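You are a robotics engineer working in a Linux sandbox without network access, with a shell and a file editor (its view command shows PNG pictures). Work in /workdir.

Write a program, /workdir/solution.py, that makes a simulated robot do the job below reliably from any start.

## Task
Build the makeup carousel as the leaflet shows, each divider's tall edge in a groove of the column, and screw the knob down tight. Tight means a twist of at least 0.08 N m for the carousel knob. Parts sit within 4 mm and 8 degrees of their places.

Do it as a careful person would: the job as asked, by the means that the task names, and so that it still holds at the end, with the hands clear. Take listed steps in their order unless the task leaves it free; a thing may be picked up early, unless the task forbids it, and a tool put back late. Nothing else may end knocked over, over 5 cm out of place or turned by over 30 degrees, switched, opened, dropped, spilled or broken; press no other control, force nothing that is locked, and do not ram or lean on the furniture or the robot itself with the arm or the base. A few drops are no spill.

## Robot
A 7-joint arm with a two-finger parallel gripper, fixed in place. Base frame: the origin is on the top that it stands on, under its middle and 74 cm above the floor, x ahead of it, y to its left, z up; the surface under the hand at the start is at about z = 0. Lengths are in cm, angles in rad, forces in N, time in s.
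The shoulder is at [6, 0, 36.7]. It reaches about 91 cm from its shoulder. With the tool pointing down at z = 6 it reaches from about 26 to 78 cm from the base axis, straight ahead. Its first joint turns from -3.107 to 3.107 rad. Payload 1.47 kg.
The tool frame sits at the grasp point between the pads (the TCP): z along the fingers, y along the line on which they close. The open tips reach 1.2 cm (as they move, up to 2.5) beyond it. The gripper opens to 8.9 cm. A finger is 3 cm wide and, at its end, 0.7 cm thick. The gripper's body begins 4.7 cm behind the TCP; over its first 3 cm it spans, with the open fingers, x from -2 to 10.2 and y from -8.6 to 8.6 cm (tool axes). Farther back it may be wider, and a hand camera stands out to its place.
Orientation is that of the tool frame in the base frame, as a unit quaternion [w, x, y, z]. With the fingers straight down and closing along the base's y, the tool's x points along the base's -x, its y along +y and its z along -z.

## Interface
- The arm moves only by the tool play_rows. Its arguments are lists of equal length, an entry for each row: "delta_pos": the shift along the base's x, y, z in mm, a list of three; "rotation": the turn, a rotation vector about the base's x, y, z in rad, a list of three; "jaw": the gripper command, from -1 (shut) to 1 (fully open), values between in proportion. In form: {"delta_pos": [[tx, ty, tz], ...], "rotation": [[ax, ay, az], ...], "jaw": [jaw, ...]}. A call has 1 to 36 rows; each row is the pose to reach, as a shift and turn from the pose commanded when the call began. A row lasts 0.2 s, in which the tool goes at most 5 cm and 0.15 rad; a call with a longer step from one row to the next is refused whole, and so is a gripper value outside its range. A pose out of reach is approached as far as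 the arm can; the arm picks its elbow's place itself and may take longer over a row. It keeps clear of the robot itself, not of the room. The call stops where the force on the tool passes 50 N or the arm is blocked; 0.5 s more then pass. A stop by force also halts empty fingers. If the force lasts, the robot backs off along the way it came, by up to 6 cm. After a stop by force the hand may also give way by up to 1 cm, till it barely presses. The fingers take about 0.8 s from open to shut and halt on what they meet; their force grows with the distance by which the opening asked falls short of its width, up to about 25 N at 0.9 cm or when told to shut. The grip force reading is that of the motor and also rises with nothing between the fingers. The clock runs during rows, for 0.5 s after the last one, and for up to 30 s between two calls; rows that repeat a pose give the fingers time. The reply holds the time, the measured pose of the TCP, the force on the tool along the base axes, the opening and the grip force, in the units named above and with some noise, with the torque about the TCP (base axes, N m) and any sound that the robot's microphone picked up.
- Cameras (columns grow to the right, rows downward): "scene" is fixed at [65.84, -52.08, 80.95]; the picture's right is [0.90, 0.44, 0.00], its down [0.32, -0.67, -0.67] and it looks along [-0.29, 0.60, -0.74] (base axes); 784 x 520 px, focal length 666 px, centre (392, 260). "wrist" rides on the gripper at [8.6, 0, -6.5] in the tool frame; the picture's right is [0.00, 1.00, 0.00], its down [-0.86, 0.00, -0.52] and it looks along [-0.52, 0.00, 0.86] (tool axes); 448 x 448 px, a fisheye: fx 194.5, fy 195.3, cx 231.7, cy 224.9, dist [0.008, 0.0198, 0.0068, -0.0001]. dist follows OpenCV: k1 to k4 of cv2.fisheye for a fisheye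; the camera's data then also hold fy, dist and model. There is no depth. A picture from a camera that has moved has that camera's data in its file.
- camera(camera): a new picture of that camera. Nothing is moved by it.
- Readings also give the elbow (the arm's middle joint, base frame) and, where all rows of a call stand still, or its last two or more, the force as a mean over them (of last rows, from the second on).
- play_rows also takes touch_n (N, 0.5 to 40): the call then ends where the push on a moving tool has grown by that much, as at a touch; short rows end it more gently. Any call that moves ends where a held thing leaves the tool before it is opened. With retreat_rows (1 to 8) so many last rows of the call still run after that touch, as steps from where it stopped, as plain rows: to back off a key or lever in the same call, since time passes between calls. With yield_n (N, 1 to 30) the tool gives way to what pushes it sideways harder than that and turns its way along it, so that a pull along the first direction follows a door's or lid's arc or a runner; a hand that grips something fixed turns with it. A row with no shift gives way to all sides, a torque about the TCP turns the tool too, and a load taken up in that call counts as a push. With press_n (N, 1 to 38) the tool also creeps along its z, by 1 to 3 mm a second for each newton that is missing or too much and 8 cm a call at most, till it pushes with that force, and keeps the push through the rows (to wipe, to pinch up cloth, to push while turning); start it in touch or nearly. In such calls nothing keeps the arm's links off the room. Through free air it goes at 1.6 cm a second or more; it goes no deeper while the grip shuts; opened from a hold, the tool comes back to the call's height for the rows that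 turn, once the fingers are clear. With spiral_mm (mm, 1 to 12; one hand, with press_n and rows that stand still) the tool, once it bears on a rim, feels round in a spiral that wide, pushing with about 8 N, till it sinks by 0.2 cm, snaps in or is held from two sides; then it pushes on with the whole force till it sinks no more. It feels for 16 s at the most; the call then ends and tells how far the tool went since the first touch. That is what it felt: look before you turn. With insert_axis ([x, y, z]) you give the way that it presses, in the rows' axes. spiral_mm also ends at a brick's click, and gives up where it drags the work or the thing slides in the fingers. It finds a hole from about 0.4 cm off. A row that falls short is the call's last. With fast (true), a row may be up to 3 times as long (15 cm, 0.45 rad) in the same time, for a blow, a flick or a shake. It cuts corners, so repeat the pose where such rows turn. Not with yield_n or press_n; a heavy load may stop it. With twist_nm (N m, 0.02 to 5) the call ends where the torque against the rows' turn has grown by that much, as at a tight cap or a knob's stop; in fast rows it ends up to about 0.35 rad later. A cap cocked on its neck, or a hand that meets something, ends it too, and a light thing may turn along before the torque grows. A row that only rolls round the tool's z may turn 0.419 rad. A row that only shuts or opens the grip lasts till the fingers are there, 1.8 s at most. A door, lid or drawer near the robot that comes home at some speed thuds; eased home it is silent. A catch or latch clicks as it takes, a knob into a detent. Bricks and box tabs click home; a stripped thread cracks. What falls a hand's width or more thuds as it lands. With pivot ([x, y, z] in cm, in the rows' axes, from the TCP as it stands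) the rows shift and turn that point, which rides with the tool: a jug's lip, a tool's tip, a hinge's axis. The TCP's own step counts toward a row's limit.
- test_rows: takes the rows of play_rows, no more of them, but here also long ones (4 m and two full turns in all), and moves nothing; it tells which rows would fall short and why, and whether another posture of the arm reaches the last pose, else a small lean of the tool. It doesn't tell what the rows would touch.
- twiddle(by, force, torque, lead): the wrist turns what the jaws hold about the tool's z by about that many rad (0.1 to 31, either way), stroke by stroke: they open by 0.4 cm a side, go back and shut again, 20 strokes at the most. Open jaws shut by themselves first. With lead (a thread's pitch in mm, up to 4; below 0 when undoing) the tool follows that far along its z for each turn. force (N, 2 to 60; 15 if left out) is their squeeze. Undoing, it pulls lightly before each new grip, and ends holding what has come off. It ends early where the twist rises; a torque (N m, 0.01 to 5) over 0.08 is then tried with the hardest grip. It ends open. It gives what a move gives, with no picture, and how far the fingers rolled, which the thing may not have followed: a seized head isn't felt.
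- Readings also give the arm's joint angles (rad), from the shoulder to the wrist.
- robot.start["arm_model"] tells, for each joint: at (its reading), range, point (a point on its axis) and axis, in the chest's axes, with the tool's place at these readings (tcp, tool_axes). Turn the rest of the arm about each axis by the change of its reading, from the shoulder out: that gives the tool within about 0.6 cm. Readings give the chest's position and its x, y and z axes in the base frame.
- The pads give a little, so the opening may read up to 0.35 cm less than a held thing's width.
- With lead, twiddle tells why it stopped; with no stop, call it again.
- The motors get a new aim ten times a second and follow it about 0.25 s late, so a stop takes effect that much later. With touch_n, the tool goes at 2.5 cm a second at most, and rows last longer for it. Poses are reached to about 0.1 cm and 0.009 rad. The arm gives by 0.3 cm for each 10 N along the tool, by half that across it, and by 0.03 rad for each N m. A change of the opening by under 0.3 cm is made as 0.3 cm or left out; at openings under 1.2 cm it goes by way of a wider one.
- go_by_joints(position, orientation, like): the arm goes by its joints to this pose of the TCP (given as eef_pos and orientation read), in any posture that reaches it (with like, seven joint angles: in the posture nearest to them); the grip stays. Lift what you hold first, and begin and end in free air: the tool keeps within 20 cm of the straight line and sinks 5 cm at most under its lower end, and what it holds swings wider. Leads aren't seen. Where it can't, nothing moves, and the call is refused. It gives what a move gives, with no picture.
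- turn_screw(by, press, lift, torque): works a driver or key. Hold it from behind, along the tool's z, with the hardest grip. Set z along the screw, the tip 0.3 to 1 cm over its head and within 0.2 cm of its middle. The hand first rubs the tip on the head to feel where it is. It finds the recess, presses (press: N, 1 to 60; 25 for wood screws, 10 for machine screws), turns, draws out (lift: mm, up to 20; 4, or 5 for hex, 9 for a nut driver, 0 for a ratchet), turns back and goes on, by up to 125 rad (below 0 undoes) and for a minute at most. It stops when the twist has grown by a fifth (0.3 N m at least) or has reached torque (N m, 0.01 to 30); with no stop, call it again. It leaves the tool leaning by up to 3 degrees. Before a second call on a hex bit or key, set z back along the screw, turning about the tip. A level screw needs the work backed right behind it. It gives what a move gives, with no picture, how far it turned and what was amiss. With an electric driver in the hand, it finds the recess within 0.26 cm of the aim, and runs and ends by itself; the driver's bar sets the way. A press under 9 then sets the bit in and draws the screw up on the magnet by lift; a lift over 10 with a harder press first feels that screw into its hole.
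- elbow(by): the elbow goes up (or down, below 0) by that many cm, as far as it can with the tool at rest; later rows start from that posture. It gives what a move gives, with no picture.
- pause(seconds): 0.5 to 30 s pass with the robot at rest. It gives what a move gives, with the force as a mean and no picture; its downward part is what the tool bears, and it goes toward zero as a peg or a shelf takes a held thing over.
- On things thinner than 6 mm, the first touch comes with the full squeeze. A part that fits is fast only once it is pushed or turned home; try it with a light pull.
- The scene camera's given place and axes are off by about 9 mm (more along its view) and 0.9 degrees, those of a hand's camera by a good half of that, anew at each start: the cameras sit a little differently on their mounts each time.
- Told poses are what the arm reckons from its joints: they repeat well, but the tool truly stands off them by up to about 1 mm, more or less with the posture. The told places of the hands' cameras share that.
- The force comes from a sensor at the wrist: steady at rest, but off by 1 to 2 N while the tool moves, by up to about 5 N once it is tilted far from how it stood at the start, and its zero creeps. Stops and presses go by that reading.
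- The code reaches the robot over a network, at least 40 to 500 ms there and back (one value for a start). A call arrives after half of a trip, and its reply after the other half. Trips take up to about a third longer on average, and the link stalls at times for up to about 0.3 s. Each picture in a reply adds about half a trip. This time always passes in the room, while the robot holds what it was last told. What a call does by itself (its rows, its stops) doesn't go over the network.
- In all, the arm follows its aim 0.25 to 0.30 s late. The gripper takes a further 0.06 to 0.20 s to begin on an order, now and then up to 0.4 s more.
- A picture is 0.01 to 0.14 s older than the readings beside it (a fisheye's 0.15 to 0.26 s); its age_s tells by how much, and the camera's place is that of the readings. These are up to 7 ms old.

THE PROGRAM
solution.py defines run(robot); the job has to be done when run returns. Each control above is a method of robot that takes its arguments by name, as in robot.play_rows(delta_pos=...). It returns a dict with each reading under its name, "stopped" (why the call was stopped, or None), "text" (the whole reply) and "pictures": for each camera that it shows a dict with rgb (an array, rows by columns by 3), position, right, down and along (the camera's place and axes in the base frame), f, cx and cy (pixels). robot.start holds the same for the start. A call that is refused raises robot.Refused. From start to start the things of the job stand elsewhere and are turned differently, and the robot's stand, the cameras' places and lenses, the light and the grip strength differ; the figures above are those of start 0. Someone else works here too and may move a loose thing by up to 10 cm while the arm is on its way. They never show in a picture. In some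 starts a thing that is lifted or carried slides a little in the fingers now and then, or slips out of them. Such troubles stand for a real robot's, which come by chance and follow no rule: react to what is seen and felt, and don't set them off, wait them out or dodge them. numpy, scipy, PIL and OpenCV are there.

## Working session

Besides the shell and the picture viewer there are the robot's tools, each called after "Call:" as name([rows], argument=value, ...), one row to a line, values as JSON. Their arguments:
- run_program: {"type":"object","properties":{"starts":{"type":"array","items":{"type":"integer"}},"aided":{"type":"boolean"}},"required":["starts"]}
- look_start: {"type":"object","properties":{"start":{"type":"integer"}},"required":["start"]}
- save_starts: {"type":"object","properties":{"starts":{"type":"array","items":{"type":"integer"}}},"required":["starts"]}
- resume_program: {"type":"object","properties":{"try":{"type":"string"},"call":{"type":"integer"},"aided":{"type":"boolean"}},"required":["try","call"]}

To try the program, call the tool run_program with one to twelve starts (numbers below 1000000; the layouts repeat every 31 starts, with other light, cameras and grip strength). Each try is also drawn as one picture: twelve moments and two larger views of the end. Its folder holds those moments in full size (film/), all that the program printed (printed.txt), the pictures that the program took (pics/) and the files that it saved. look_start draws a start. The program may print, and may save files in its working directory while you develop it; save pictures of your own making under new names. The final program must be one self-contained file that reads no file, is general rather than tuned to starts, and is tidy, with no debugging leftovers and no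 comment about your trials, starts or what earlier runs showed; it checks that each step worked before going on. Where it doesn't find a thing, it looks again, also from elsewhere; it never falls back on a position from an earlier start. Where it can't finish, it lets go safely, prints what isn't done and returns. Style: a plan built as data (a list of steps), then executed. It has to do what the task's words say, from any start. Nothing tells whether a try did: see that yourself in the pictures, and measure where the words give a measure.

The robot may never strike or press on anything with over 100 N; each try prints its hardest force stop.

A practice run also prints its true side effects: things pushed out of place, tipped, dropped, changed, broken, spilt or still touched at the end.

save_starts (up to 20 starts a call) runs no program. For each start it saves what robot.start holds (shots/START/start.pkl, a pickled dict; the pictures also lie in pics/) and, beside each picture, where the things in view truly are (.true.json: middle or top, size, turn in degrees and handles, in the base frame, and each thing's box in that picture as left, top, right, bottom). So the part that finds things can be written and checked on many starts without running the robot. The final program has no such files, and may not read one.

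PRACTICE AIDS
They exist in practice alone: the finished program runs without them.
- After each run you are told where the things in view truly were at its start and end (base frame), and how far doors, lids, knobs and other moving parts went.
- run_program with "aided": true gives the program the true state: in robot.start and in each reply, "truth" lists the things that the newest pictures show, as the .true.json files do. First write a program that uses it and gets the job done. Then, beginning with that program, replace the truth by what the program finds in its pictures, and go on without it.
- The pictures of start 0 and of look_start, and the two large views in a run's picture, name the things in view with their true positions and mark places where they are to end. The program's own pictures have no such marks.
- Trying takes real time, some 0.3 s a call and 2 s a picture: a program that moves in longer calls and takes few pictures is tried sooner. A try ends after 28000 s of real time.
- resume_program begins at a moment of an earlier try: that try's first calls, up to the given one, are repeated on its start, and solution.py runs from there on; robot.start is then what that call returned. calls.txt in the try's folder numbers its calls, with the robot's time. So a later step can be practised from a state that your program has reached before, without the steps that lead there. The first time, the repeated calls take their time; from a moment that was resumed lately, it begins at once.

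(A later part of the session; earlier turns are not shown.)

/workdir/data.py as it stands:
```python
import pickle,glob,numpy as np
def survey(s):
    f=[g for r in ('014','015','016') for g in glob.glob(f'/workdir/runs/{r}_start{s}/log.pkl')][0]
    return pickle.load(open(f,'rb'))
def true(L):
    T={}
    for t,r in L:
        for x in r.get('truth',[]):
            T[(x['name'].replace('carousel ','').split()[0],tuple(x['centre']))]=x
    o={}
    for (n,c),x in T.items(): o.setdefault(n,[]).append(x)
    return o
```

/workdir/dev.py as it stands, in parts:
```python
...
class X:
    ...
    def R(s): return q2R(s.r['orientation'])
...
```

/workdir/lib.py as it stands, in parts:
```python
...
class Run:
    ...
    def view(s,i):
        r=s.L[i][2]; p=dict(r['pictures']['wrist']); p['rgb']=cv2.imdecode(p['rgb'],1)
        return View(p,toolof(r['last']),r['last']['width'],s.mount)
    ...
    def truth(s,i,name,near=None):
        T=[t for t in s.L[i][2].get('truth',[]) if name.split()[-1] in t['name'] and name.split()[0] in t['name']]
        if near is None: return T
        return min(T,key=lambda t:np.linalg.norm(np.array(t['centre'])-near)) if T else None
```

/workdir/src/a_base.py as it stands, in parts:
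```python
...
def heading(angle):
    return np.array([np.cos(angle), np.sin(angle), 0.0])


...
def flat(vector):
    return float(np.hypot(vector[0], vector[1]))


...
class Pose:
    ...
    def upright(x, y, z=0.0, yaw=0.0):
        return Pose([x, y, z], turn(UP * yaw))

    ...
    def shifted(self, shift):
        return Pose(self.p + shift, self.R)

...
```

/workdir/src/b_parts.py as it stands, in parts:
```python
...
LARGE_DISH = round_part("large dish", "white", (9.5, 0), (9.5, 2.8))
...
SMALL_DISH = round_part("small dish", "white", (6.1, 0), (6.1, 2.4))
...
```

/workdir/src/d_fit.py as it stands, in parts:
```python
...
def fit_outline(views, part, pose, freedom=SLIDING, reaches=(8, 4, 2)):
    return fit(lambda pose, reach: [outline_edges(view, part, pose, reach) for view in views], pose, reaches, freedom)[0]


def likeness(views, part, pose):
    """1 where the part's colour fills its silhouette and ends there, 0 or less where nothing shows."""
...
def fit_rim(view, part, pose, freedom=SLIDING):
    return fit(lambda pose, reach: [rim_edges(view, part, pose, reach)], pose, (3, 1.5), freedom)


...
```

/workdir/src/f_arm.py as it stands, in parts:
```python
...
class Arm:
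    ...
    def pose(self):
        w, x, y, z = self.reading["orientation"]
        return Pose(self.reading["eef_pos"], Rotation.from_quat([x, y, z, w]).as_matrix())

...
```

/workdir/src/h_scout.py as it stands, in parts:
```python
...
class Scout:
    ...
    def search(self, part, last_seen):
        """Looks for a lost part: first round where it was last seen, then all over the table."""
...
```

View /workdir/tmp/o.png

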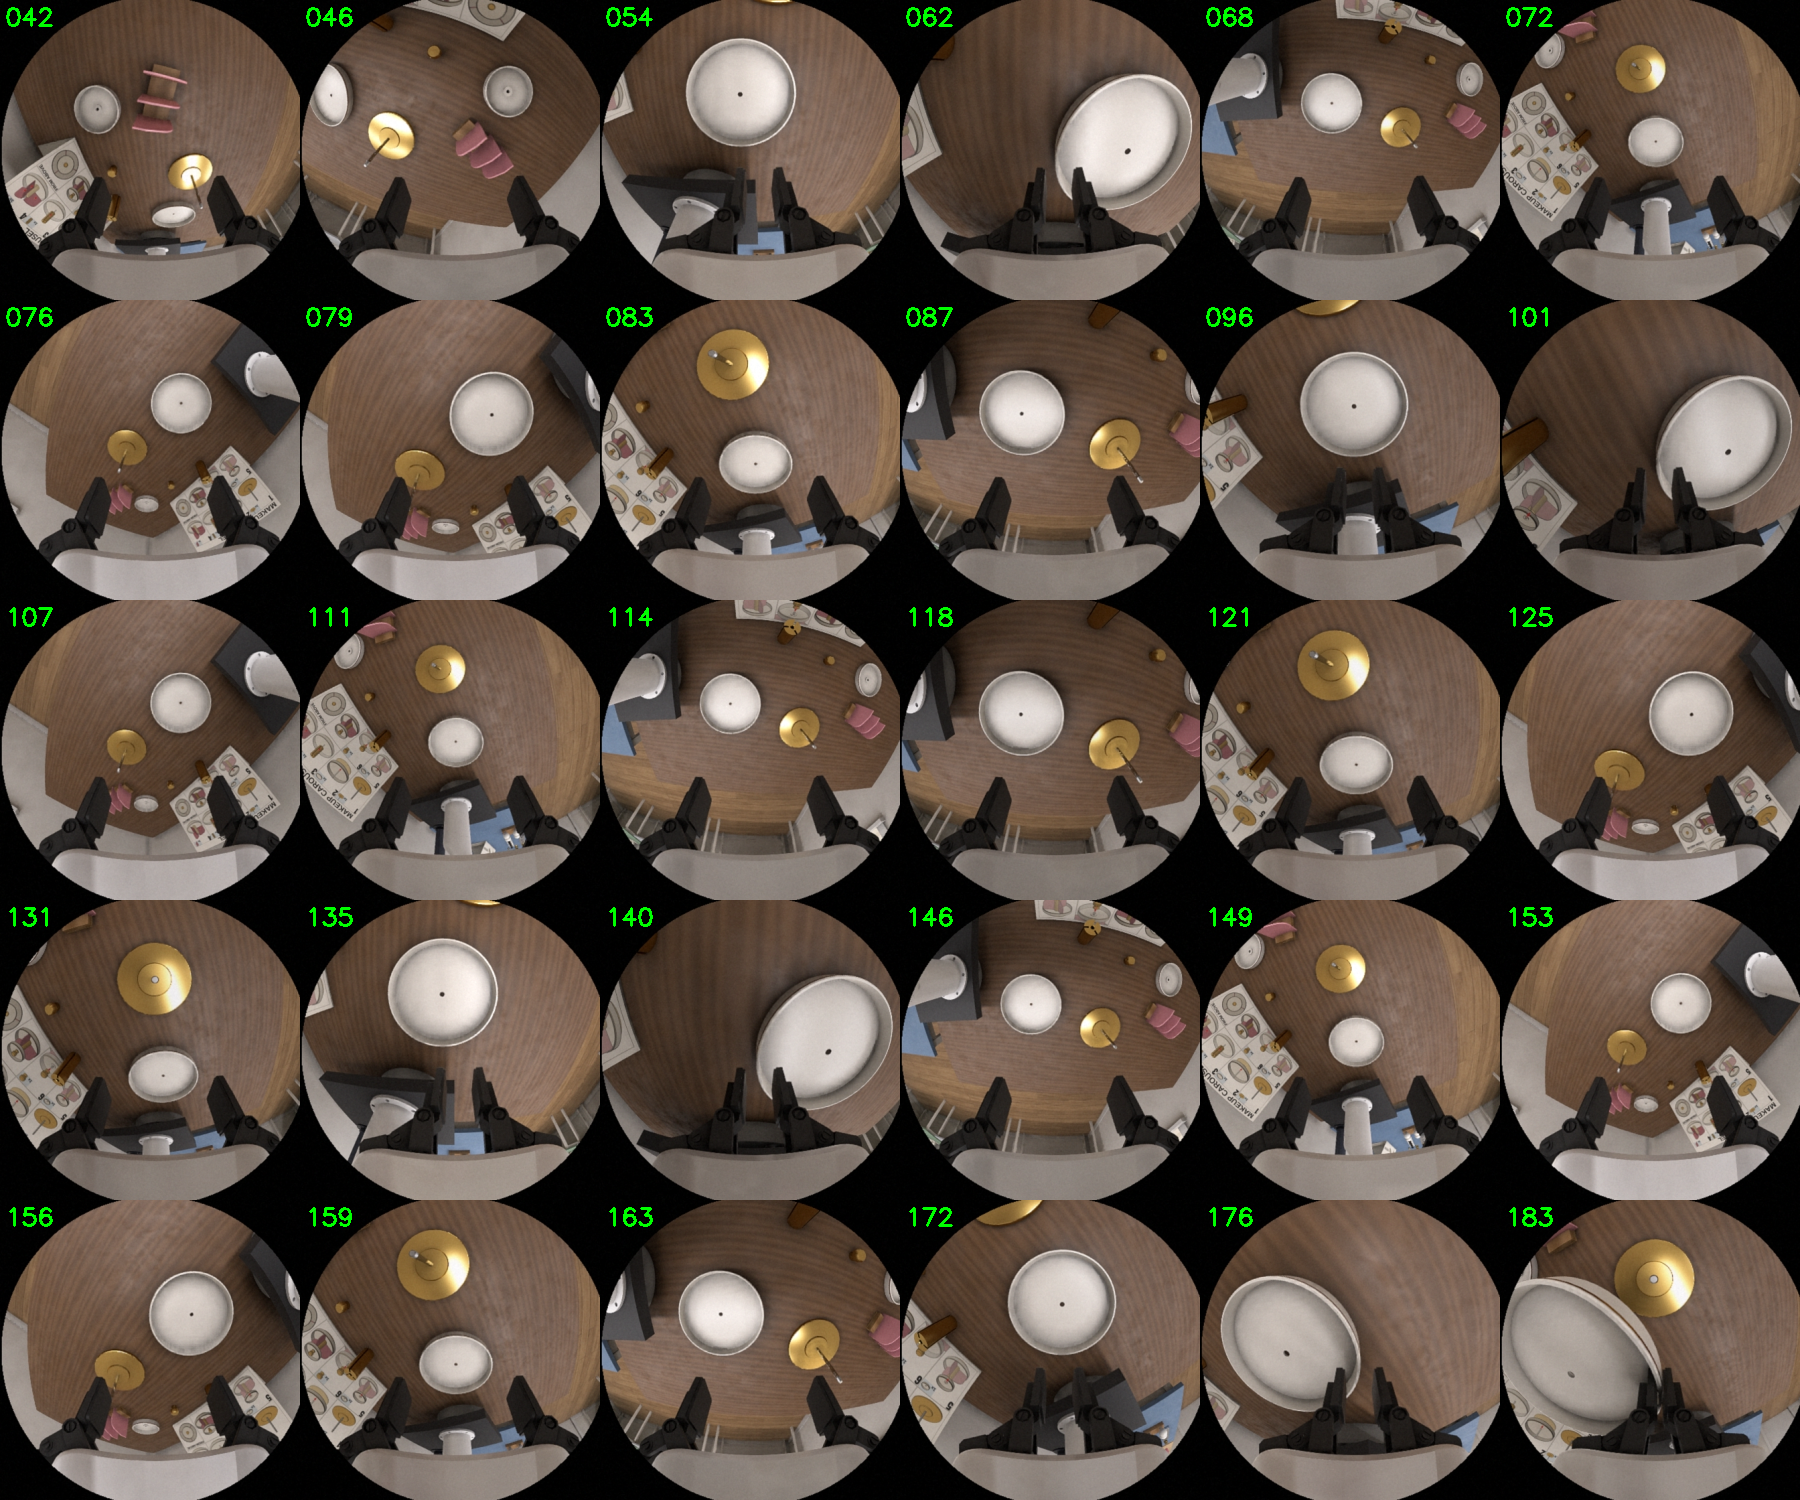

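```bash
cd /workdir && cat > hv.py <<'E'
from lib import *
import glob,re,multiprocessing as mp
def one(name):
    out=[]
    try: R=Run(name)
    except Exception as e: return out
    part=None; pose=None
    for l in R.notes:
        m=re.search(r'\] examine (.*?) \[',l)
        if m: part=m[1]; pose=None
        m=re.search(r'\]    exact \[(.*?)\]',l)
        if m: pose=np.array(m[1].split(),float)
        m=re.search(r'\] hover \[(.*?)\] (\S+)',l)
        if m and 'dish' in part and pose is not None:
            P=LARGE_DISH if 'large' in part else SMALL_DISH
            i=int(l[1:].split()[0])
            for j in (i,i-1,i+1):
                if 'wrist' in (R.L[j][2].get('pictures') or {}): break
            v=R.view(j)
            z=0 if pose[2]<0.6 else pose[2]
            p=Pose.upright(pose[0],pose[1],z,0)
            try:
                again=fit_outline([v],P,p)
                e,share=fit_rim(v,P,p)
                e2,share2=fit_rim(v,P,again)
            except Exception as ex:
                out.append((name,j,part,'err',str(ex))); continue
            T=R.truth(j,part)
            td=flat(np.array(T[0]['centre'])-p.p) if T else -1
            sh=[]
            for d in (0.6,1.0,2.0,3.0):
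                w=[]
                for a in np.arange(8)*np.pi/4:
                    q=p.shifted(d*heading(a))
                    try:
                        ee,ss=fit_rim(v,P,q); w.append(bool(ss>0.6 and flat(ee.p-q.p)<0.5 and likeness([v],P,q)>0.3))
                    except Exception: w.append(False)
                sh.append(sum(w))
            out.append((name,j,part,round(z,1),round(flat(again.p-p.p),2),round(float(likeness([v],P,p)),2),'rim',round(flat(e.p-p.p),2),round(share,2),'rim2',round(flat(e2.p-p.p),2),round(share2,2),'true',round(td,2),sh))
    return out
if __name__=='__main__':
    names=[f.split('/')[1] for f in sorted(glob.glob('runs/0[34]*/notes.txt'))]
    with mp.Pool(8) as p: res=[x for o in p.map(one,names) for x in o]
    pickle.dump(res,open('tmp/hv.pkl','wb'))
    for r in sorted(res,key=lambda r:-r[4] if r[3]!='err' else -99)[:30]: print(*r)
    print('--- low share')
    ok=[r for r in res if r[3]!='err']
    for r in sorted(ok,key=lambda r:r[8])[:20]: print(*r)
    print('--- far rim')
    for r in sorted(ok,key=lambda r:-r[7])[:12]: print(*r)
    print(len(res), np.sum([r[-1] for r in ok],0)/8/len(ok))
E
OMP_NUM_THREADS=1 timeout 560 python hv.py
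```

```text
036_start7 48 large dish 0 1.97 0.17 rim 0.2 0.92 rim2 1.94 0.71 true 8.61 [0, 0, 0, 0]
043_start146 47 large dish 0 1.71 0.17 rim 0.52 0.0 rim2 2.04 0.57 true 7.13 [0, 0, 0, 0]
030_start13 226 small dish 0 0.67 0.48 rim 0.04 1.0 rim2 0.05 0.98 true 0.1 [0, 1, 1, 1]
041_start136 49 large dish 0 0.6 0.22 rim 0.36 0.56 rim2 0.67 0.67 true 5.79 [0, 0, 0, 0]
033_start83 47 large dish 0 0.58 0.66 rim 0.07 1.0 rim2 0.07 1.0 true 0.01 [0, 0, 1, 2]
032_start83 47 large dish 0 0.56 0.66 rim 0.06 0.98 rim2 0.05 1.0 true 0.02 [0, 0, 3, 2]
032_start83 57 large dish 0 0.56 0.72 rim 0.05 1.0 rim2 0.05 1.0 true 0.02 [0, 0, 1, 1]
043_start152 243 small dish 0 0.55 0.6 rim 0.07 0.98 rim2 0.07 0.98 true 0.06 [0, 1, 2, 2]
043_start137 228 small dish 0 0.51 0.51 rim 0.12 0.98 rim2 0.12 0.98 true 0.1 [2, 0, 1, 0]
043_start145 47 large dish 0 0.5 0.66 rim 0.09 0.98 rim2 0.09 0.98 true 0.08 [0, 0, 2, 4]
043_start152 214 small dish 0 0.5 0.52 rim 0.05 0.98 rim2 0.05 1.0 true 0.07 [0, 0, 1, 0]
037_start2 80 small dish 0 0.49 0.62 rim 0.08 0.8 rim2 0.07 0.98 true 0.12 [0, 0, 0, 2]
043_start152 44 large dish 0 0.49 0.76 rim 0.06 0.96 rim2 0.09 0.83 true 0.09 [0, 0, 1, 2]
030_start29 290 small dish 0 0.48 0.55 rim 0.09 1.0 rim2 0.09 1.0 true 0.06 [0, 1, 1, 0]
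037_start2 160 small dish 0 0.48 0.69 rim 0.13 0.78 rim2 0.11 0.92 true 0.12 [1, 1, 0, 2]
037_start2 277 small dish 0 0.46 0.71 rim 0.1 0.82 rim2 0.09 0.98 true 0.1 [0, 1, 1, 2]
043_start137 258 small dish 0 0.45 0.53 rim 0.14 1.0 rim2 0.14 1.0 true 0.11 [2, 0, 0, 1]
030_start21 49 large dish 0 0.44 0.78 rim 0.13 0.96 rim2 0.13 0.98 true 0.06 [1, 0, 1, 0]
037_start2 238 small dish 0 0.44 0.7 rim 0.09 0.81 rim2 0.09 0.84 true 0.15 [0, 0, 0, 2]
041_start127 64 large dish 0 0.39 0.87 rim 0.04 1.0 rim2 0.03 1.0 true 0.09 [0, 0, 1, 2]
031_start20 251 small dish 0 0.36 0.78 rim 0.1 0.98 rim2 0.11 0.98 true 0.08 [0, 1, 3, 4]
043_start140 46 large dish 0 0.36 0.07 rim 0.39 0.69 rim2 0.47 0.65 true 9.32 [0, 0, 0, 0]
035_start29 253 small dish 0 0.35 0.66 rim 0.09 1.0 rim2 0.1 1.0 true 0.09 [0, 1, 1, 0]
041_start131 46 large dish 0 0.34 0.16 rim 0.49 0.62 rim2 0.28 0.0 true 9.06 [0, 0, 0, 0]
030_start13 236 small dish 0 0.32 0.49 rim 0.05 1.0 rim2 0.05 1.0 true 0.06 [0, 0, 0, 1]
043_start153 230 small dish 0 0.32 0.56 rim 0.13 1.0 rim2 0.12 1.0 true 0.13 [2, 0, 0, 2]
031_start16 46 large dish 0 0.3 0.78 rim 0.27 1.0 rim2 0.27 1.0 true 0.12 [3, 0, 1, 3]
031_start20 44 large dish 0 0.23 0.86 rim 0.21 0.92 rim2 0.18 0.98 true 0.08 [3, 0, 1, 1]
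031_start17 232 small dish 0 0.21 0.09 rim 0.22 0.83 rim2 0.27 0.79 true 10.04 [0, 0, 0, 0]
034_start21 47 large dish 0 0.21 0.86 rim 0.16 0.98 rim2 0.15 1.0 true 0.06 [2, 0, 1, 1]
--- low share
043_start146 47 large dish 0 1.71 0.17 rim 0.52 0.0 rim2 2.04 0.57 true 7.13 [0, 0, 0, 0]
041_start136 49 large dish 0 0.6 0.22 rim 0.36 0.56 rim2 0.67 0.67 true 5.79 [0, 0, 0, 0]
030_start29 46 large dish 0 0.14 0.23 rim 0.22 0.62 rim2 0.25 0.59 true 6.37 [0, 0, 1, 1]
041_start131 46 large dish 0 0.34 0.16 rim 0.49 0.62 rim2 0.28 0.0 true 9.06 [0, 0, 0, 0]
042_start26 61 large dish 0 0.15 0.81 rim 0.18 0.68 rim2 0.17 0.72 true 0.26 [1, 0, 2, 0]
035_start29 46 large dish 0 0.0 0.29 rim 0.04 0.69 rim2 0.04 0.69 true 6.63 [0, 1, 2, 0]
043_start140 46 large dish 0 0.36 0.07 rim 0.39 0.69 rim2 0.47 0.65 true 9.32 [0, 0, 0, 0]
037_start2 121 small dish 0 0.15 0.76 rim 0.05 0.74 rim2 0.05 0.78 true 0.11 [0, 0, 1, 1]
030_start13 45 large dish 0 0.06 0.92 rim 0.01 0.77 rim2 0.01 0.8 true 0.05 [0, 0, 0, 0]
037_start2 160 small dish 0 0.48 0.69 rim 0.13 0.78 rim2 0.11 0.92 true 0.12 [1, 1, 0, 2]
037_start2 80 small dish 0 0.49 0.62 rim 0.08 0.8 rim2 0.07 0.98 true 0.12 [0, 0, 0, 2]
043_start154 99 large dish 0 0.13 0.73 rim 0.31 0.8 rim2 0.29 0.82 true 0.1 [2, 0, 0, 2]
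034_start26 47 large dish 0 0.1 0.92 rim 0.09 0.81 rim2 0.13 0.9 true 0.28 [3, 0, 0, 0]
036_start13 71 large dish 0 0.05 0.94 rim 0.01 0.81 rim2 0.01 0.81 true 0.04 [0, 0, 3, 1]
036_start13 144 large dish 0 0.06 0.96 rim 0.01 0.81 rim2 0.01 0.87 true 0.03 [0, 0, 2, 3]
037_start2 238 small dish 0 0.44 0.7 rim 0.09 0.81 rim2 0.09 0.84 true 0.15 [0, 0, 0, 2]
037_start2 277 small dish 0 0.46 0.71 rim 0.1 0.82 rim2 0.09 0.98 true 0.1 [0, 1, 1, 2]
031_start17 232 small dish 0 0.21 0.09 rim 0.22 0.83 rim2 0.27 0.79 true 10.04 [0, 0, 0, 0]
037_start2 44 small dish 0 0.16 0.74 rim 0.04 0.83 rim2 0.06 0.98 true 0.16 [0, 1, 1, 0]
033_start70 46 large dish 0 0.08 0.94 rim 0.17 0.85 rim2 0.18 0.96 true 0.07 [3, 0, 1, 0]
--- far rim
043_start146 47 large dish 0 1.71 0.17 rim 0.52 0.0 rim2 2.04 0.57 true 7.13 [0, 0, 0, 0]
041_start131 46 large dish 0 0.34 0.16 rim 0.49 0.62 rim2 0.28 0.0 true 9.06 [0, 0, 0, 0]
043_start140 46 large dish 0 0.36 0.07 rim 0.39 0.69 rim2 0.47 0.65 true 9.32 [0, 0, 0, 0]
041_start136 49 large dish 0 0.6 0.22 rim 0.36 0.56 rim2 0.67 0.67 true 5.79 [0, 0, 0, 0]
043_start154 99 large dish 0 0.13 0.73 rim 0.31 0.8 rim2 0.29 0.82 true 0.1 [2, 0, 0, 2]
031_start16 46 large dish 0 0.3 0.78 rim 0.27 1.0 rim2 0.27 1.0 true 0.12 [3, 0, 1, 3]
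032_start26 222 small dish 0 0.15 0.86 rim 0.24 0.94 rim2 0.25 1.0 true 0.33 [3, 1, 0, 2]
041_start131 77 large dish 0 0.19 0.88 rim 0.24 0.98 rim2 0.24 0.98 true 0.06 [2, 0, 1, 2]
031_start18 46 large dish 0 0.11 0.92 rim 0.23 0.96 rim2 0.22 0.98 true 0.1 [2, 0, 3, 3]
030_start29 46 large dish 0 0.14 0.23 rim 0.22 0.62 rim2 0.25 0.59 true 6.37 [0, 0, 1, 1]
031_start16 242 small dish 0 0.08 0.89 rim 0.22 1.0 rim2 0.22 1.0 true 0.16 [2, 1, 1, 1]
031_start17 232 small dish 0 0.21 0.09 rim 0.22 0.83 rim2 0.27 0.79 true 10.04 [0, 0, 0, 0]
172 [0.10973837 0.03052326 0.14752907 0.19549419]
```

```bash
cd /workdir && sed -n 1,186p solution.py
```

```text
"""Builds the makeup carousel: large dish, column, three dividers, small dish, knob.

Everything is found with the wrist camera, whose mount is first calibrated on the round parts.
Lengths are in cm, angles in rad, forces in N. A part's frame has its origin in the middle of its
underside and z up; a divider's origin is the lower end of its tall edge, with x along the plate.
"""
import contextlib
import copy
import itertools
from dataclasses import dataclass

import cv2
import numpy as np
from scipy import ndimage
from scipy.optimize import least_squares
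from scipy.spatial import ConvexHull
from scipy.spatial.transform import Rotation

UP = np.array([0.0, 0.0, 1.0])
SHOULDER = np.array([6.0, 0.0, 36.7])


class Trouble(Exception):
    """Something did not turn out as intended."""


class Slipped(Trouble):
    """The held part has left the fingers."""


# ---------------------------------------------------------------- geometry

def wrap(angle):
    return (angle + np.pi) % (2 * np.pi) - np.pi


def heading(angle):
    return np.array([np.cos(angle), np.sin(angle), 0.0])


def turn(vector):
    return Rotation.from_rotvec(vector).as_matrix()


def turn_between(first, second):
    return Rotation.from_matrix(second @ first.T).as_rotvec()


def flat(vector):
    return float(np.hypot(vector[0], vector[1]))


def unit(vector):
    return vector / np.linalg.norm(vector, axis=-1, keepdims=True)


def bearing(point):
    return np.arctan2(point[1] - SHOULDER[1], point[0] - SHOULDER[0])


def pointing_down(yaw, pitch=0.0):
    """Tool axes with x along yaw; a positive pitch swings the fingers toward x."""
    return turn(UP * yaw) @ np.diag([1.0, -1.0, -1.0]) @ turn([0, pitch, 0])


def circle(radius, height, count=72):
    """Points and anticlockwise tangents of a level circle round the z axis."""
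    angles = np.arange(count) * 2 * np.pi / count
    spokes = np.c_[np.cos(angles), np.sin(angles), np.zeros(count)]
    return spokes * radius + UP * height, np.cross(UP, spokes)


class Pose:
    def __init__(self, position=(0, 0, 0), axes=None):
        self.p = np.array(position, float)
        self.R = np.eye(3) if axes is None else np.array(axes, float)

    @staticmethod
    def upright(x, y, z=0.0, yaw=0.0):
        return Pose([x, y, z], turn(UP * yaw))

    @property
    def yaw(self):
        """Direction of x over the table, taken from y so that a pitch leaves it alone."""
        return np.arctan2(self.R[1, 1], self.R[0, 1]) - np.copysign(np.pi / 2, self.R[2, 2])

    def __matmul__(self, other):
        return Pose(self.p + self.R @ other.p, self.R @ other.R)

    def __call__(self, points):
        return np.asarray(points, float) @ self.R.T + self.p

    def inverse(self):
        return Pose(-self.R.T @ self.p, self.R.T)

    def shifted(self, shift):
        return Pose(self.p + shift, self.R)

    def at_height(self, z):
        return Pose([self.p[0], self.p[1], z], self.R)

    def moved(self, six):
        """This pose after a shift and a turn on the spot, both given in the base's axes."""
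        return Pose(self.p + six[:3], turn(six[3:]) @ self.R)

    def nudged(self, six):
        """This pose after a shift and a turn, both given in its own axes."""
        return self @ Pose(six[:3], turn(six[3:6]))


# ---------------------------------------------------------------- the parts

@dataclass(eq=False)
class Part:
    name: str
    colour: str
    corners: np.ndarray     # of its convex hull
    radius: float = 0.0     # of its top edge, if it is round
    height: float = 0.0

    @property
    def middle(self):
        return (self.corners.min(0) + self.corners.max(0)) / 2


def round_part(name, colour, *rings):
    corners = np.vstack([circle(radius, height, 36)[0] for radius, height in rings])
    return Part(name, colour, corners, *rings[-1])


def flat_part(name, colour, profile, thickness):
    corners = np.array([(x, y, z) for x, z in profile for y in (-thickness / 2, thickness / 2)])
    return Part(name, colour, corners, height=corners[:, 2].max())


FOOT = round_part("foot", "gold", (7.55, 0), (7.55, 0.8))
LARGE_DISH = round_part("large dish", "white", (9.5, 0), (9.5, 2.8))
COLUMN = round_part("column", "gold", (2.0, 0), (2.0, 10))
SMALL_DISH = round_part("small dish", "white", (6.1, 0), (6.1, 2.4))
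KNOB = round_part("knob", "gold", (1.14, 0), (1.5, 1.3), (1.5, 3.0), (1.2, 3.3))
DIVIDER = flat_part("divider", "pink", [(0, 0), (8.2, 0), (8.2, 5.0), (8.0, 6.1), (7.5, 7.1), (6.7, 7.9),
                                        (5.7, 8.45), (2.5, 9.6), (0, 9.6)], 0.4)
LEAFLET = Part("leaflet", "white", np.array([(0, -21, 0), (0, 21, 0), (13.4, 21, 26.5), (13.4, -21, 26.5)]))
BLOCK = flat_part("block", "gold", [(1.1, -0.6), (7.1, -0.6), (7.1, 1.6), (1.1, 1.6)], 5.0)   # round one divider
ROD_TIP = round_part("rod", "steel", (0.3, 14.3))
GROOVES = np.radians([0, 120, -120])
SEATS = {LARGE_DISH: 1.8, COLUMN: 2.2, DIVIDER: 2.2, SMALL_DISH: 12.2, KNOB: 13.8}    # heights of undersides
SLOT_FLOOR = 0.6        # of the block in which the dividers stand


def box_points(low, high):
    """Points on the faces of a box, at most 1.2 apart, and on its middle lines."""
    ticks = [np.linspace(a, b, 2 * int(np.ceil((b - a) / 2.4)) + 1) for a, b in zip(low, high)]
    points = np.stack(np.meshgrid(*ticks), -1).reshape(-1, 3)
    return points[((points == low) | (points == high)).any(1)]


def finger_retreat(width):
    """How far the fingers draw back as they open."""
    return 1.25 * (width / 8.9) ** 3


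def finger_points(width):
    """The tip, the root and the links of one finger at that opening, in the tool's frame."""
    half, back = width / 2, finger_retreat(width)
    return [box_points([-1.5, half, 0.5 - back], [1.5, half + 0.7, 2.45 - back]),
            box_points([-1.5, half, -2.5 - back], [1.5, half + 1.5, 0.6 - back]),
            box_points([-1.8, half, -6], [1.8, max(half + 4.2, 5), -2.2 - back])]


def hand_points(width):
    """Points on the fingers, the gripper, the camera and the wrist, in the tool's frame."""
    finger = np.vstack(finger_points(width))
    return np.vstack([finger, finger * [1, -1, 1],
                      box_points([-3.5, -5.5, -13], [3.5, 5.5, -4.4]),
                      box_points([-5.5, -2.5, -13], [-3.5, 2.5, -8]),
                      box_points([4, -3, -11], [12, 3, -5.3]),
                      box_points([-4.5, -4.5, -25], [4.5, 4.5, -15])])


# ---------------------------------------------------------------- pictures

def ramp(values, low, high):
    return np.clip((values - low) / (high - low), 0, 1).astype(np.float32)
```

```bash
cd /workdir && sed -n 297,330p solution.py; sed -n 372,760p solution.py
```

```text
    side = np.searchsorted(np.cumsum(lengths), marks)
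    share = 1 - (np.cumsum(lengths)[side] - marks) / lengths[side]
    return ring[side] + share[:, None] * sides[side], sides[side] / np.linalg.norm(sides[side], axis=1)[:, None]


# The ways in which a fitted thing may move: rows of a shift and a turn, in the base's axes.
TUMBLING = np.eye(6)
FLOATING = TUMBLING[[0, 1, 2, 5]]
SLIDING = TUMBLING[[0, 1, 5]]


def fit(gather, pose, reaches, freedom=SLIDING):
    """Moves a pose onto the edges that gather(pose, reach) finds; also gives their share that fits."""
    share = 0.0
    for reach in reaches:
        found = gather(pose, reach)
        if sum(len(edges.points) for edges in found) < 8:
            return pose, 0.0

        def misfit(x):
            moved, blur = pose.moved(x[1:] @ freedom), 0.6 * np.tanh(x[0])
            return np.concatenate([edges.misfit(moved) + blur for edges in found] + [x[:1], 0.2 * x[1:]])

        result = least_squares(misfit, np.zeros(1 + len(freedom)), loss="cauchy", f_scale=0.2 * reach, max_nfev=15)
        pose, share = pose.moved(result.x[1:] @ freedom), np.mean(abs(result.fun) < 0.6)
    return pose, share


def outline_edges(view, part, pose, reach):
    return find_edges(view, view.shade(part), pose, *outline(view, part, pose), reach)


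def fit_outline(views, part, pose, freedom=SLIDING, reaches=(8, 4, 2)):
    return fit(lambda pose, reach: [outline_edges(view, part, pose, reach) for view in views], pose, reaches, freedom)[0]
def fit_column(view, pose):
    """The column's exact place and the direction of its grooves, seen from above."""
    pose = fit(lambda pose, reach: [find_edges(view, view.light, pose, *circle(COLUMN.radius, COLUMN.height), reach)],
               pose, (2.5,), SLIDING[:2])[0]
    rings = pose([circle(radius, COLUMN.height, 180)[0] for radius in np.linspace(1.1, 1.8, 6)])
    colours = np.nan_to_num([view.sample(view.rgb[..., channel], rings) for channel in range(3)])
    contrast = np.linalg.norm(colours - ndimage.median_filter(colours, (1, 1, 33), mode="wrap"), axis=0)
    profile = ndimage.uniform_filter1d(np.sqrt(contrast).reshape(-1, 60).mean(0), 9, mode="wrap")
    pose = pose.moved([0, 0, 0, 0, 0, wrap(profile.argmax() * np.pi / 30) / 3])
    return fit(lambda pose, reach: [find_edges(view, view.light, pose, *column_marks(), reach)], pose, (2, 1.5, 1.5))


def fit_held(view, part, pose):
    """The column or knob between the fingers, from its top rim and the near side of its lower edge."""
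    ahead, beside = view.tool.R[:, 0], view.tool.R[:, 1]
    rim, foot = circle(part.radius, part.height, 48), np.array(circle(part.corners[0, 0], 0))
    foot = foot[:, foot[0] @ pose.R.T @ ahead > 0.6 * part.corners[0, 0]]
    slides = np.array([x * ahead - z * UP for x in np.arange(-0.8, 0.81, 0.07) for z in np.arange(-0.4, 2.4, 0.07)])

    def along(image, points):
        return np.nan_to_num(view.sample(image, pose(points) + slides[:, None])).mean(1)

    gold = ndimage.gaussian_filter(view.shade(part), 1.5)
    slope = np.sqrt(ndimage.gaussian_gradient_magnitude(view.rgb[..., 1], 1.2))
    far = rim[0][rim[0] @ pose.R.T @ ahead < -0.5 * part.radius]
    score = along(slope, rim[0])
    score = 1.5 * score / score.max() + sum(along(gold, arc * [0.75, 0.75, 1]) - along(gold, arc * [1.2, 1.2, 1])
                                            for arc in (far, foot[0]))
    tipping = [np.r_[np.cross(axis, -UP * part.height), axis] / 10 for axis in (ahead, beside)]

    def gather(pose, reach):
        return [find_edges(view, view.rgb / 255, pose, *rim, min(reach, 2.5)),
                find_edges(view, view.shade(part) if reach > 3 else view.rgb / 255, pose, *foot, reach)]

    freedom = np.vstack([TUMBLING[:3]] + tipping * (part is COLUMN))
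    return fit(gather, pose.shifted(slides[score.argmax()]), (8, 3, 1.5), freedom)


def calibrate(views, marks, mount, reaches, trust):
    """The camera mount with which round marks stand at the same places in all views.

    marks: (part, pose, the views that show it); trust: how firmly the given mount is kept.
    Gives the mount, the marks' poses and the share of the edges that fit.
    """
    x = np.r_[mount, np.ravel([[*pose.p[:2], 0] for _, pose, _ in marks])]

    def unpack(x):
        for view in views:
            view.camera = view.told.nudged(x[:6])
        return [Pose([px, py, 0]) for px, py, _ in x[6:].reshape(-1, 3)]

    def misfit(x):
        gaps = [edges.misfit(pose) + blur for pose, blur, seen in zip(unpack(x), x[8::3], found) for edges in seen]
        return np.concatenate(gaps + [x[8::3], (x[:6] - mount) * trust * [1, 1, 1, 50, 50, 50]])

    for reach in reaches:
        found = [[(outline_edges if reach > 3 else rim_edges)(view, part, pose, reach) for view in seen_in]
                 for (part, _, seen_in), pose in zip(marks, unpack(x))]
        result = least_squares(misfit, x, loss="cauchy", f_scale=0.15 * reach, x_scale="jac", max_nfev=20)
        x = result.x
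    for view in views:
        view.use_mount(x[:6])
    return x[:6], unpack(x), np.mean(abs(result.fun) < 0.5)


def find_hole(view, expected):
    """The ray to the middle of the dark hole that lies near the expected point, or None."""
    column, row = np.round(view.pixels(expected)).astype(int)
    grey = view.light.mean(2)
    smooth = ndimage.gaussian_filter(grey, 1.2)
    floor = cv2.morphologyEx(smooth, cv2.MORPH_CLOSE, cv2.getStructuringElement(cv2.MORPH_ELLIPSE, (21, 21)))
    rows, columns = np.indices(grey.shape)
    depth = (1 - smooth / (floor + 1e-4)) * (np.hypot(rows - row, columns - column) < 30)
    depth *= cv2.blur(view.shades["white"], (21, 21)) > 0.5
    if depth.max() < 0.35:
        return None
    labels, _ = ndimage.label(depth > depth.max() / 2)
    hole = ndimage.binary_dilation(labels == labels.flat[depth.argmax()], iterations=2)
    return view.rays(ndimage.center_of_mass(np.clip(depth - 0.3 * depth.max(), 0, None) * hole)[::-1])


def knob_reversed(view, pose):
    """Whether the knob shows its hole, or its narrow neck, at the end that was taken for its head."""
    sight = unit(pose(KNOB.middle) - view.camera.p)
    head_on = sight @ pose.R[:, 2] < 0
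    if abs(sight @ pose.R[:, 2]) > 0.75:
        rings = pose([circle(radius, KNOB.height * head_on)[0] for radius in (0.1, 0.3, 0.4, 0.5, 0.7)])
        *inner, outer = np.median(view.sample(view.rgb[..., 1], rings), axis=1)
        return (min(inner) < 0.84 * outer) == head_on
    across = np.outer(np.arange(-2, 2, 0.1), unit(np.cross(sight, pose.R[:, 2])))
    neck, head = (0.1 * np.nansum(view.sample(view.shade(KNOB), pose([0, 0, z]) + across)) for z in (0.9, 2.4))
    return neck > head + 0.3


def find_tip(view, pose):
    """The ray to the lower end of a held divider's tall edge, seen against the white dish, or None."""
    across, along = np.linspace(-1.2, 1.2, 81), np.arange(1.3, -2.7, -0.03)
    stands_out = view.blush - 0.25 * np.log(cv2.GaussianBlur(view.rgb[..., 1], (0, 0), 0.7) + 4)
    strip = view.sample(stands_out, pose(np.stack(np.meshgrid(along, across, [0]), -1)[:, :, 0])).T
    strip = np.nan_to_num(strip - np.linspace(strip[:, :10].mean(1), strip[:, -10:].mean(1), 81).T)[:, 15:-15]
    strength = ndimage.uniform_filter1d(strip, 13).max(1)
    falls = np.convolve(strength, np.repeat([-1, 1], 6) / 6, "same")
    for gone in range(16, len(along) - 14):
        if strength[gone:gone + 12].max() < 0.085 < np.median(strength[gone - 16:gone]):
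            end = gone - 10 + falls[gone - 10:gone + 1].argmax()
            rows = slice(max(end - 35, 0), end - 4)
            weights = np.clip(strip[rows] - 0.4 * strip[rows].max(1, keepdims=True), 1e-6, None)
            middle = np.polyfit(along[rows], weights @ across[15:-15] / weights.sum(1), 1)
            return unit(pose([along[end], np.polyval(middle, along[end]), 0]) - view.camera.p)
    return None


# ---------------------------------------------------------------- searching the table

GRID_STEP = 0.4


def table_map(views, part, centre, span, height):
    """A grid over the table, and per view how much each of its points has the part's colour."""
    ticks = np.arange(-span, span, GRID_STEP)
    grid = np.stack(np.meshgrid(ticks + centre[0], ticks + centre[1], [height]), -1)[:, :, 0]
    return grid, np.ma.masked_invalid([view.sample(view.shade(part), grid) for view in views])


def blobs(views, part, centre, span, height):
    """Middle, long direction and area of each patch in which most views see the part's colour."""
    grid, seen = table_map(views, part, centre, span, height)
    agreed = (seen.mean(0).filled(0) > 0.75) & (seen.count(0) >= min(2, len(views)))
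    labels, count = ndimage.label(agreed, np.ones((3, 3)))
    for label in range(1, count + 1):
        points = grid[labels == label][:, :2]
        if len(points) >= 5:
            long_way = np.linalg.eigh(np.cov(points.T))[1][:, 1]
            yield points.mean(0), np.arctan2(long_way[1], long_way[0]), len(points) * GRID_STEP ** 2


def round_guesses(views, part, centre, span, base=0.0):
    """Upright poses at the places where a disc of the part's size and colour stands out best."""
    grid, seen = table_map(views, part, centre, span, base + part.height / 2)
    distance = GRID_STEP * np.hypot(*np.mgrid[-32:33, -32:33])
    body = (distance > part.radius - 4.3) & (distance < 0.9 * part.radius)
    border = (distance > part.radius + 1) & (distance < part.radius + 2.5)
    colour = np.ma.masked_where(seen.count(0) < min(2, len(views)), seen.mean(0))
    score = (cv2.filter2D(colour.filled(0), -1, body / body.sum(), borderType=cv2.BORDER_CONSTANT)
             - cv2.filter2D(colour.filled(0.5), -1, border / border.sum()))
    peaks = (score == ndimage.maximum_filter(score, 9)) & (score > 0.25)
    return [Pose([x, y, base]) for x, y, _ in grid[peaks][np.argsort(-score[peaks])[:6]]]


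def divider_guesses(views, centre, span):
    for middle, direction, area in blobs(views, DIVIDER, centre, span, 5.0):
        if area < 25:
            for yaw in (direction, direction + np.pi):
                yield Pose.upright(*middle, SLOT_FLOOR, yaw) @ Pose([-4.1, 0, 0])


def best_matches(views, part, guesses):
    """The guesses, fitted, that look like the part: best first, and one for each place."""
    fitted = [fit_outline(views, part, guess) for guess in guesses]
    matches = []
    for score, pose in sorted(((likeness(views, part, pose), pose) for pose in fitted), key=lambda pair: -pair[0]):
        if score > 0.45 and all(flat(pose(part.middle) - other(part.middle)) > 3 for other in matches):
            matches.append(pose)
    return matches


def find_leaflet(views, centre, span):
    """Finds the leaflet by its lower edge: white behind it, bare table before it and beside it."""
    grid, seen = table_map(views, LEAFLET, centre, span, 1.0)
    white = (seen.mean(0) - 0.5).filled(0).astype(np.float32)
    y, x = GRID_STEP * np.mgrid[-72:73, -72:73]
    best = (-np.inf, None)
    for yaw in np.arange(0, 2 * np.pi, 0.05):
        behind, beside = x * np.cos(yaw) + y * np.sin(yaw), abs(y * np.cos(yaw) - x * np.sin(yaw))
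        face = (beside < 20.5) & (behind > 0.5) & (behind < 4)
        front = (beside < 21) & (behind < -0.5) & (behind > -3)
        ends = (beside > 22) & (beside < 27) & (behind > 0) & (behind < 3)
        kernel = face / face.sum() - 0.6 * front / front.sum() - 0.4 * ends / ends.sum()
        score = cv2.filter2D(white, -1, kernel.astype(np.float32), borderType=cv2.BORDER_CONSTANT)
        if score.max() > best[0]:
            best = (score.max(), Pose.upright(*grid[np.unravel_index(score.argmax(), score.shape)][:2], 0, yaw))
    return best[1] if best[0] > 0.55 else None


def surface(part, count, random):
    """Points spread over a part's hull, and the hull's normals there."""
    hull = ConvexHull(part.corners)
    faces = part.corners[hull.simplices]
    areas = np.linalg.norm(np.cross(faces[:, 1] - faces[:, 0], faces[:, 2] - faces[:, 0]), axis=1)
    chosen = np.searchsorted(np.cumsum(areas), (np.arange(count) + 0.5) / count * areas.sum())
    return np.einsum("nk,nkj->nj", random.dirichlet([1, 1, 1], count), faces[chosen]), hull.equations[chosen, :3]


def rested(part, pose):
    """The pose, laid exactly on the table if the part nearly lies on it with one of its faces."""
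    normals = ConvexHull(part.corners).equations[:, :3] @ pose.R.T
    lowest = normals[normals[:, 2].argmin()]
    if lowest[2] < -0.994 and pose(part.corners)[:, 2].min() < 0.5:
        axes = turn(np.cross(lowest, -UP)) @ pose.R
        pose = Pose(pose(part.middle) - axes @ part.middle, axes)
        return pose.shifted(-UP * pose(part.corners)[:, 2].min())
    return pose.shifted(-UP * min(pose(part.corners)[:, 2].min(), 0))


def end_for_end(part, pose):
    return pose @ Pose(part.height * UP, np.diag([1, -1, -1]))


def fallen_guesses(views, part, seeds, random):
    """Poses of any attitude, bred from the seed points, whose silhouettes cover the most of the part's colour."""
    points, normals = surface(part, 120, random)
    gains = [np.where(view.clear, view.shade(part) - 0.5, 0).astype(np.float32) for view in views]

    def cover(middles, axes):
        placed = (points - part.middle) @ axes.transpose(0, 2, 1) + middles[:, None]
        total = 0
        for view, gain in zip(views, gains):
            sights = placed - view.camera.p
            areas = abs((sights @ axes * normals).sum(2)) / np.linalg.norm(sights, axis=2) ** 3
            total += (cv2.remap(gain, view.pixels(placed).astype(np.float32), None, cv2.INTER_LINEAR) * areas).sum(1)
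        return total

    def on_table(middles, axes):
        lowest = (axes[:, 2] @ (part.corners - part.middle).T).min(1) + middles[:, 2]
        return middles - np.outer(np.minimum(lowest, 0), UP)

    axes = turn(random.normal(0, 2, (len(seeds), 3)))
    middles = on_table(seeds, axes)
    scores = cover(middles, axes)
    for spread in np.geomspace(1, 0.08, 6):
        for _ in range(25):
            tried_axes = turn(random.normal(0, 0.4 * spread, middles.shape)) @ axes
            tried = on_table(middles + random.normal(0, 0.8 * spread, middles.shape), tried_axes)
            tried_scores = cover(tried, tried_axes)
            better = tried_scores > scores
            middles[better], axes[better], scores[better] = tried[better], tried_axes[better], tried_scores[better]
        best = np.argsort(-scores)[:max(len(scores) // 2, 8)]
        middles, axes, scores = middles[best], axes[best], scores[best]
    return [Pose(middle - each @ part.middle, each) for middle, each in zip(middles, axes)]


# ---------------------------------------------------------------- the arm

WRIST_LENGTH, WRIST_OFFSET, WRIST_RADIUS, WRIST_REACH = 24.7, 7.6, 7.5, 64.2
NEAREST_WRIST = 21.5    # from the shoulder's axis
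MAX_TWIST = 2.9         # of the tool's x from the direction away from the base


def twist_of(tool):
    return wrap(tool.yaw - bearing(tool.p))


def wrist_of(tool):
    return tool([0, 0, -WRIST_LENGTH])


def wrist_joint(tool):
    """Where the forearm ends, with the wrist bent toward the shoulder."""
    to_shoulder, along = SHOULDER - wrist_of(tool), tool.R[:, 2]
    return wrist_of(tool) + WRIST_OFFSET * unit(to_shoulder - (to_shoulder @ along) * along)


def lean_of(tool):
    return np.arctan2(flat(tool.R[:, 2]), -tool.R[2, 2])


def overreach(tool):
    """How far a pose lies outside the arm's range: above 0 too far out, below 0 too near."""
    too_far = np.linalg.norm(wrist_joint(tool) - SHOULDER) - WRIST_REACH
    return max(too_far, 0) + min(flat(wrist_of(tool) - SHOULDER) - NEAREST_WRIST, 0)


def within_reach(tool):
    for _ in range(4):
        tool = tool.shifted(-overreach(tool) * heading(bearing(tool.p)))
    return tool


def plumb(tool):
    return within_reach(Pose(tool.p, pointing_down(tool.yaw)))


def blend(start, goal, share):
    return Pose(start.p + share * (goal.p - start.p), turn(share * turn_between(start.R, goal.R)) @ start.R)


def eased(distance, angle, step):
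    """Shares of a way, one for each row, that start and end gently."""
    count = int(np.ceil(1.6 * max(distance / step, angle / 0.135, 0.6)))
    return (1 - np.cos(np.pi * np.arange(1, count + 1) / count)) / 2


def line(start, goal, step):
    angle = np.linalg.norm(turn_between(start.R, goal.R))
    return [blend(start, goal, share) for share in eased(np.linalg.norm(goal.p - start.p), angle, step)]


def crossing(start, goal, height, step):
    """A level way from over one pose to over another that keeps the last joint within its range."""
    twists = np.array([twist_of(start), twist_of(goal)])
    leans = [Pose(axes=turn(-UP * pose.yaw) @ pose.R) for pose in (start, goal)]
    nearest = min(flat(start.p - SHOULDER), flat(goal.p - SHOULDER), 30)
    swing = abs(twists[1] - twists[0]) + 1.3 * abs(wrap(bearing(goal.p) - bearing(start.p)))
    swing += np.linalg.norm(turn_between(leans[0].R, leans[1].R))
    poses = []
    for share in [0, *eased(1.2 * flat(goal.p - start.p), swing, step)]:
        point = start.p + share * (goal.p - start.p)
        point += heading(bearing(point)) * max(nearest - flat(point - SHOULDER), 0)
        axes = turn(UP * (bearing(point) + np.interp(share, [0, 1], twists))) @ blend(*leans, share).R
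        poses.append(within_reach(Pose(point, axes).at_height(height)))
    return poses


class Arm:
    """The robot's controls in terms of poses. Rows count from the commanded pose, which is tracked."""

    def __init__(self, robot):
        self.robot = robot
        self.reading = robot.start
        self.aim = self.pose
        self.jaw = 1.0
        self.mount = np.zeros(6)
        self.told_camera = self.pose.inverse() @ self.view(robot.start).told

    @property
    def pose(self):
        w, x, y, z = self.reading["orientation"]
        return Pose(self.reading["eef_pos"], Rotation.from_quat([x, y, z, w]).as_matrix())

    @property
    def width(self):
        return self.reading["width"]

    @property
    def force(self):
        return np.array(self.reading["wrist_force"])

    @property
    def camera(self):
        """Where the camera sits in the tool's frame."""
        return self.told_camera.nudged(self.mount).p

    @property
    def elbow_swing(self):
        """How far the elbow has wandered sideways from the line to the wrist."""
        return abs((self.reading["elbow"] - SHOULDER) @ heading(bearing(wrist_of(self.pose)) + np.pi / 2))

    @property
    def wrist_flipped(self):
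        """Whether the wrist is bent away from the shoulder."""
        joint = self.pose(-WRIST_OFFSET * heading(-self.reading["joint angles"][6]) - WRIST_LENGTH * UP)
        return np.linalg.norm(joint - wrist_joint(self.pose)) > 1.55 * WRIST_OFFSET

    def look(self):
        self.play([self.aim])
        return self.view(self.robot.camera(camera="wrist"))

    def view(self, reply):
        return View(reply["pictures"]["wrist"], self.pose, self.width, self.mount)

    def play(self, poses, **options):
        """Runs through the poses, one a row; tells whether the tool got to the last one."""
        while poses:
            turns = [turn_between(self.aim.R, pose.R) for pose in poses[:36]]
            turns = list(itertools.takewhile(lambda vector: np.linalg.norm(vector) < 3, turns))
            batch, poses = poses[:len(turns)], poses[len(turns):]
            self.reading = self.robot.play_rows(
                delta_pos=[(10 * (pose.p - self.aim.p)).tolist() for pose in batch],
                rotation=[vector.tolist() for vector in turns], jaw=[self.jaw] * len(batch), **options)
            self.aim = batch[-1]
            if self.reading["stopped"] or np.linalg.norm(self.pose.p - self.aim.p) > 1:
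                self.take_over(self.reading)
                return False
        return True

    def move(self, goal, step=3.0):
        if not self.play(line(self.aim, goal, step)):
            raise Trouble(f"the arm was stopped ({self.reading['stopped'] or 'out of reach'})")
        if np.linalg.norm(self.pose.p - self.aim.p) > 0.2:      # a press has left the commanded pose elsewhere
            self.aim = self.pose

    def feel(self, shift, force, step=0.4):
        """Goes straight on until it meets that force; tells whether it did."""
        start, goal = self.aim, self.aim.shifted(shift)
        count = int(np.ceil(np.linalg.norm(shift) / step))
        if self.play([blend(start, goal, (row + 1) / count) for row in range(count)], touch_n=force):
            return False
        on_line = blend(start, goal, (self.pose.p - start.p) @ shift / (shift @ shift))
        if np.linalg.norm(on_line.p - self.pose.p) < 0.3:
```

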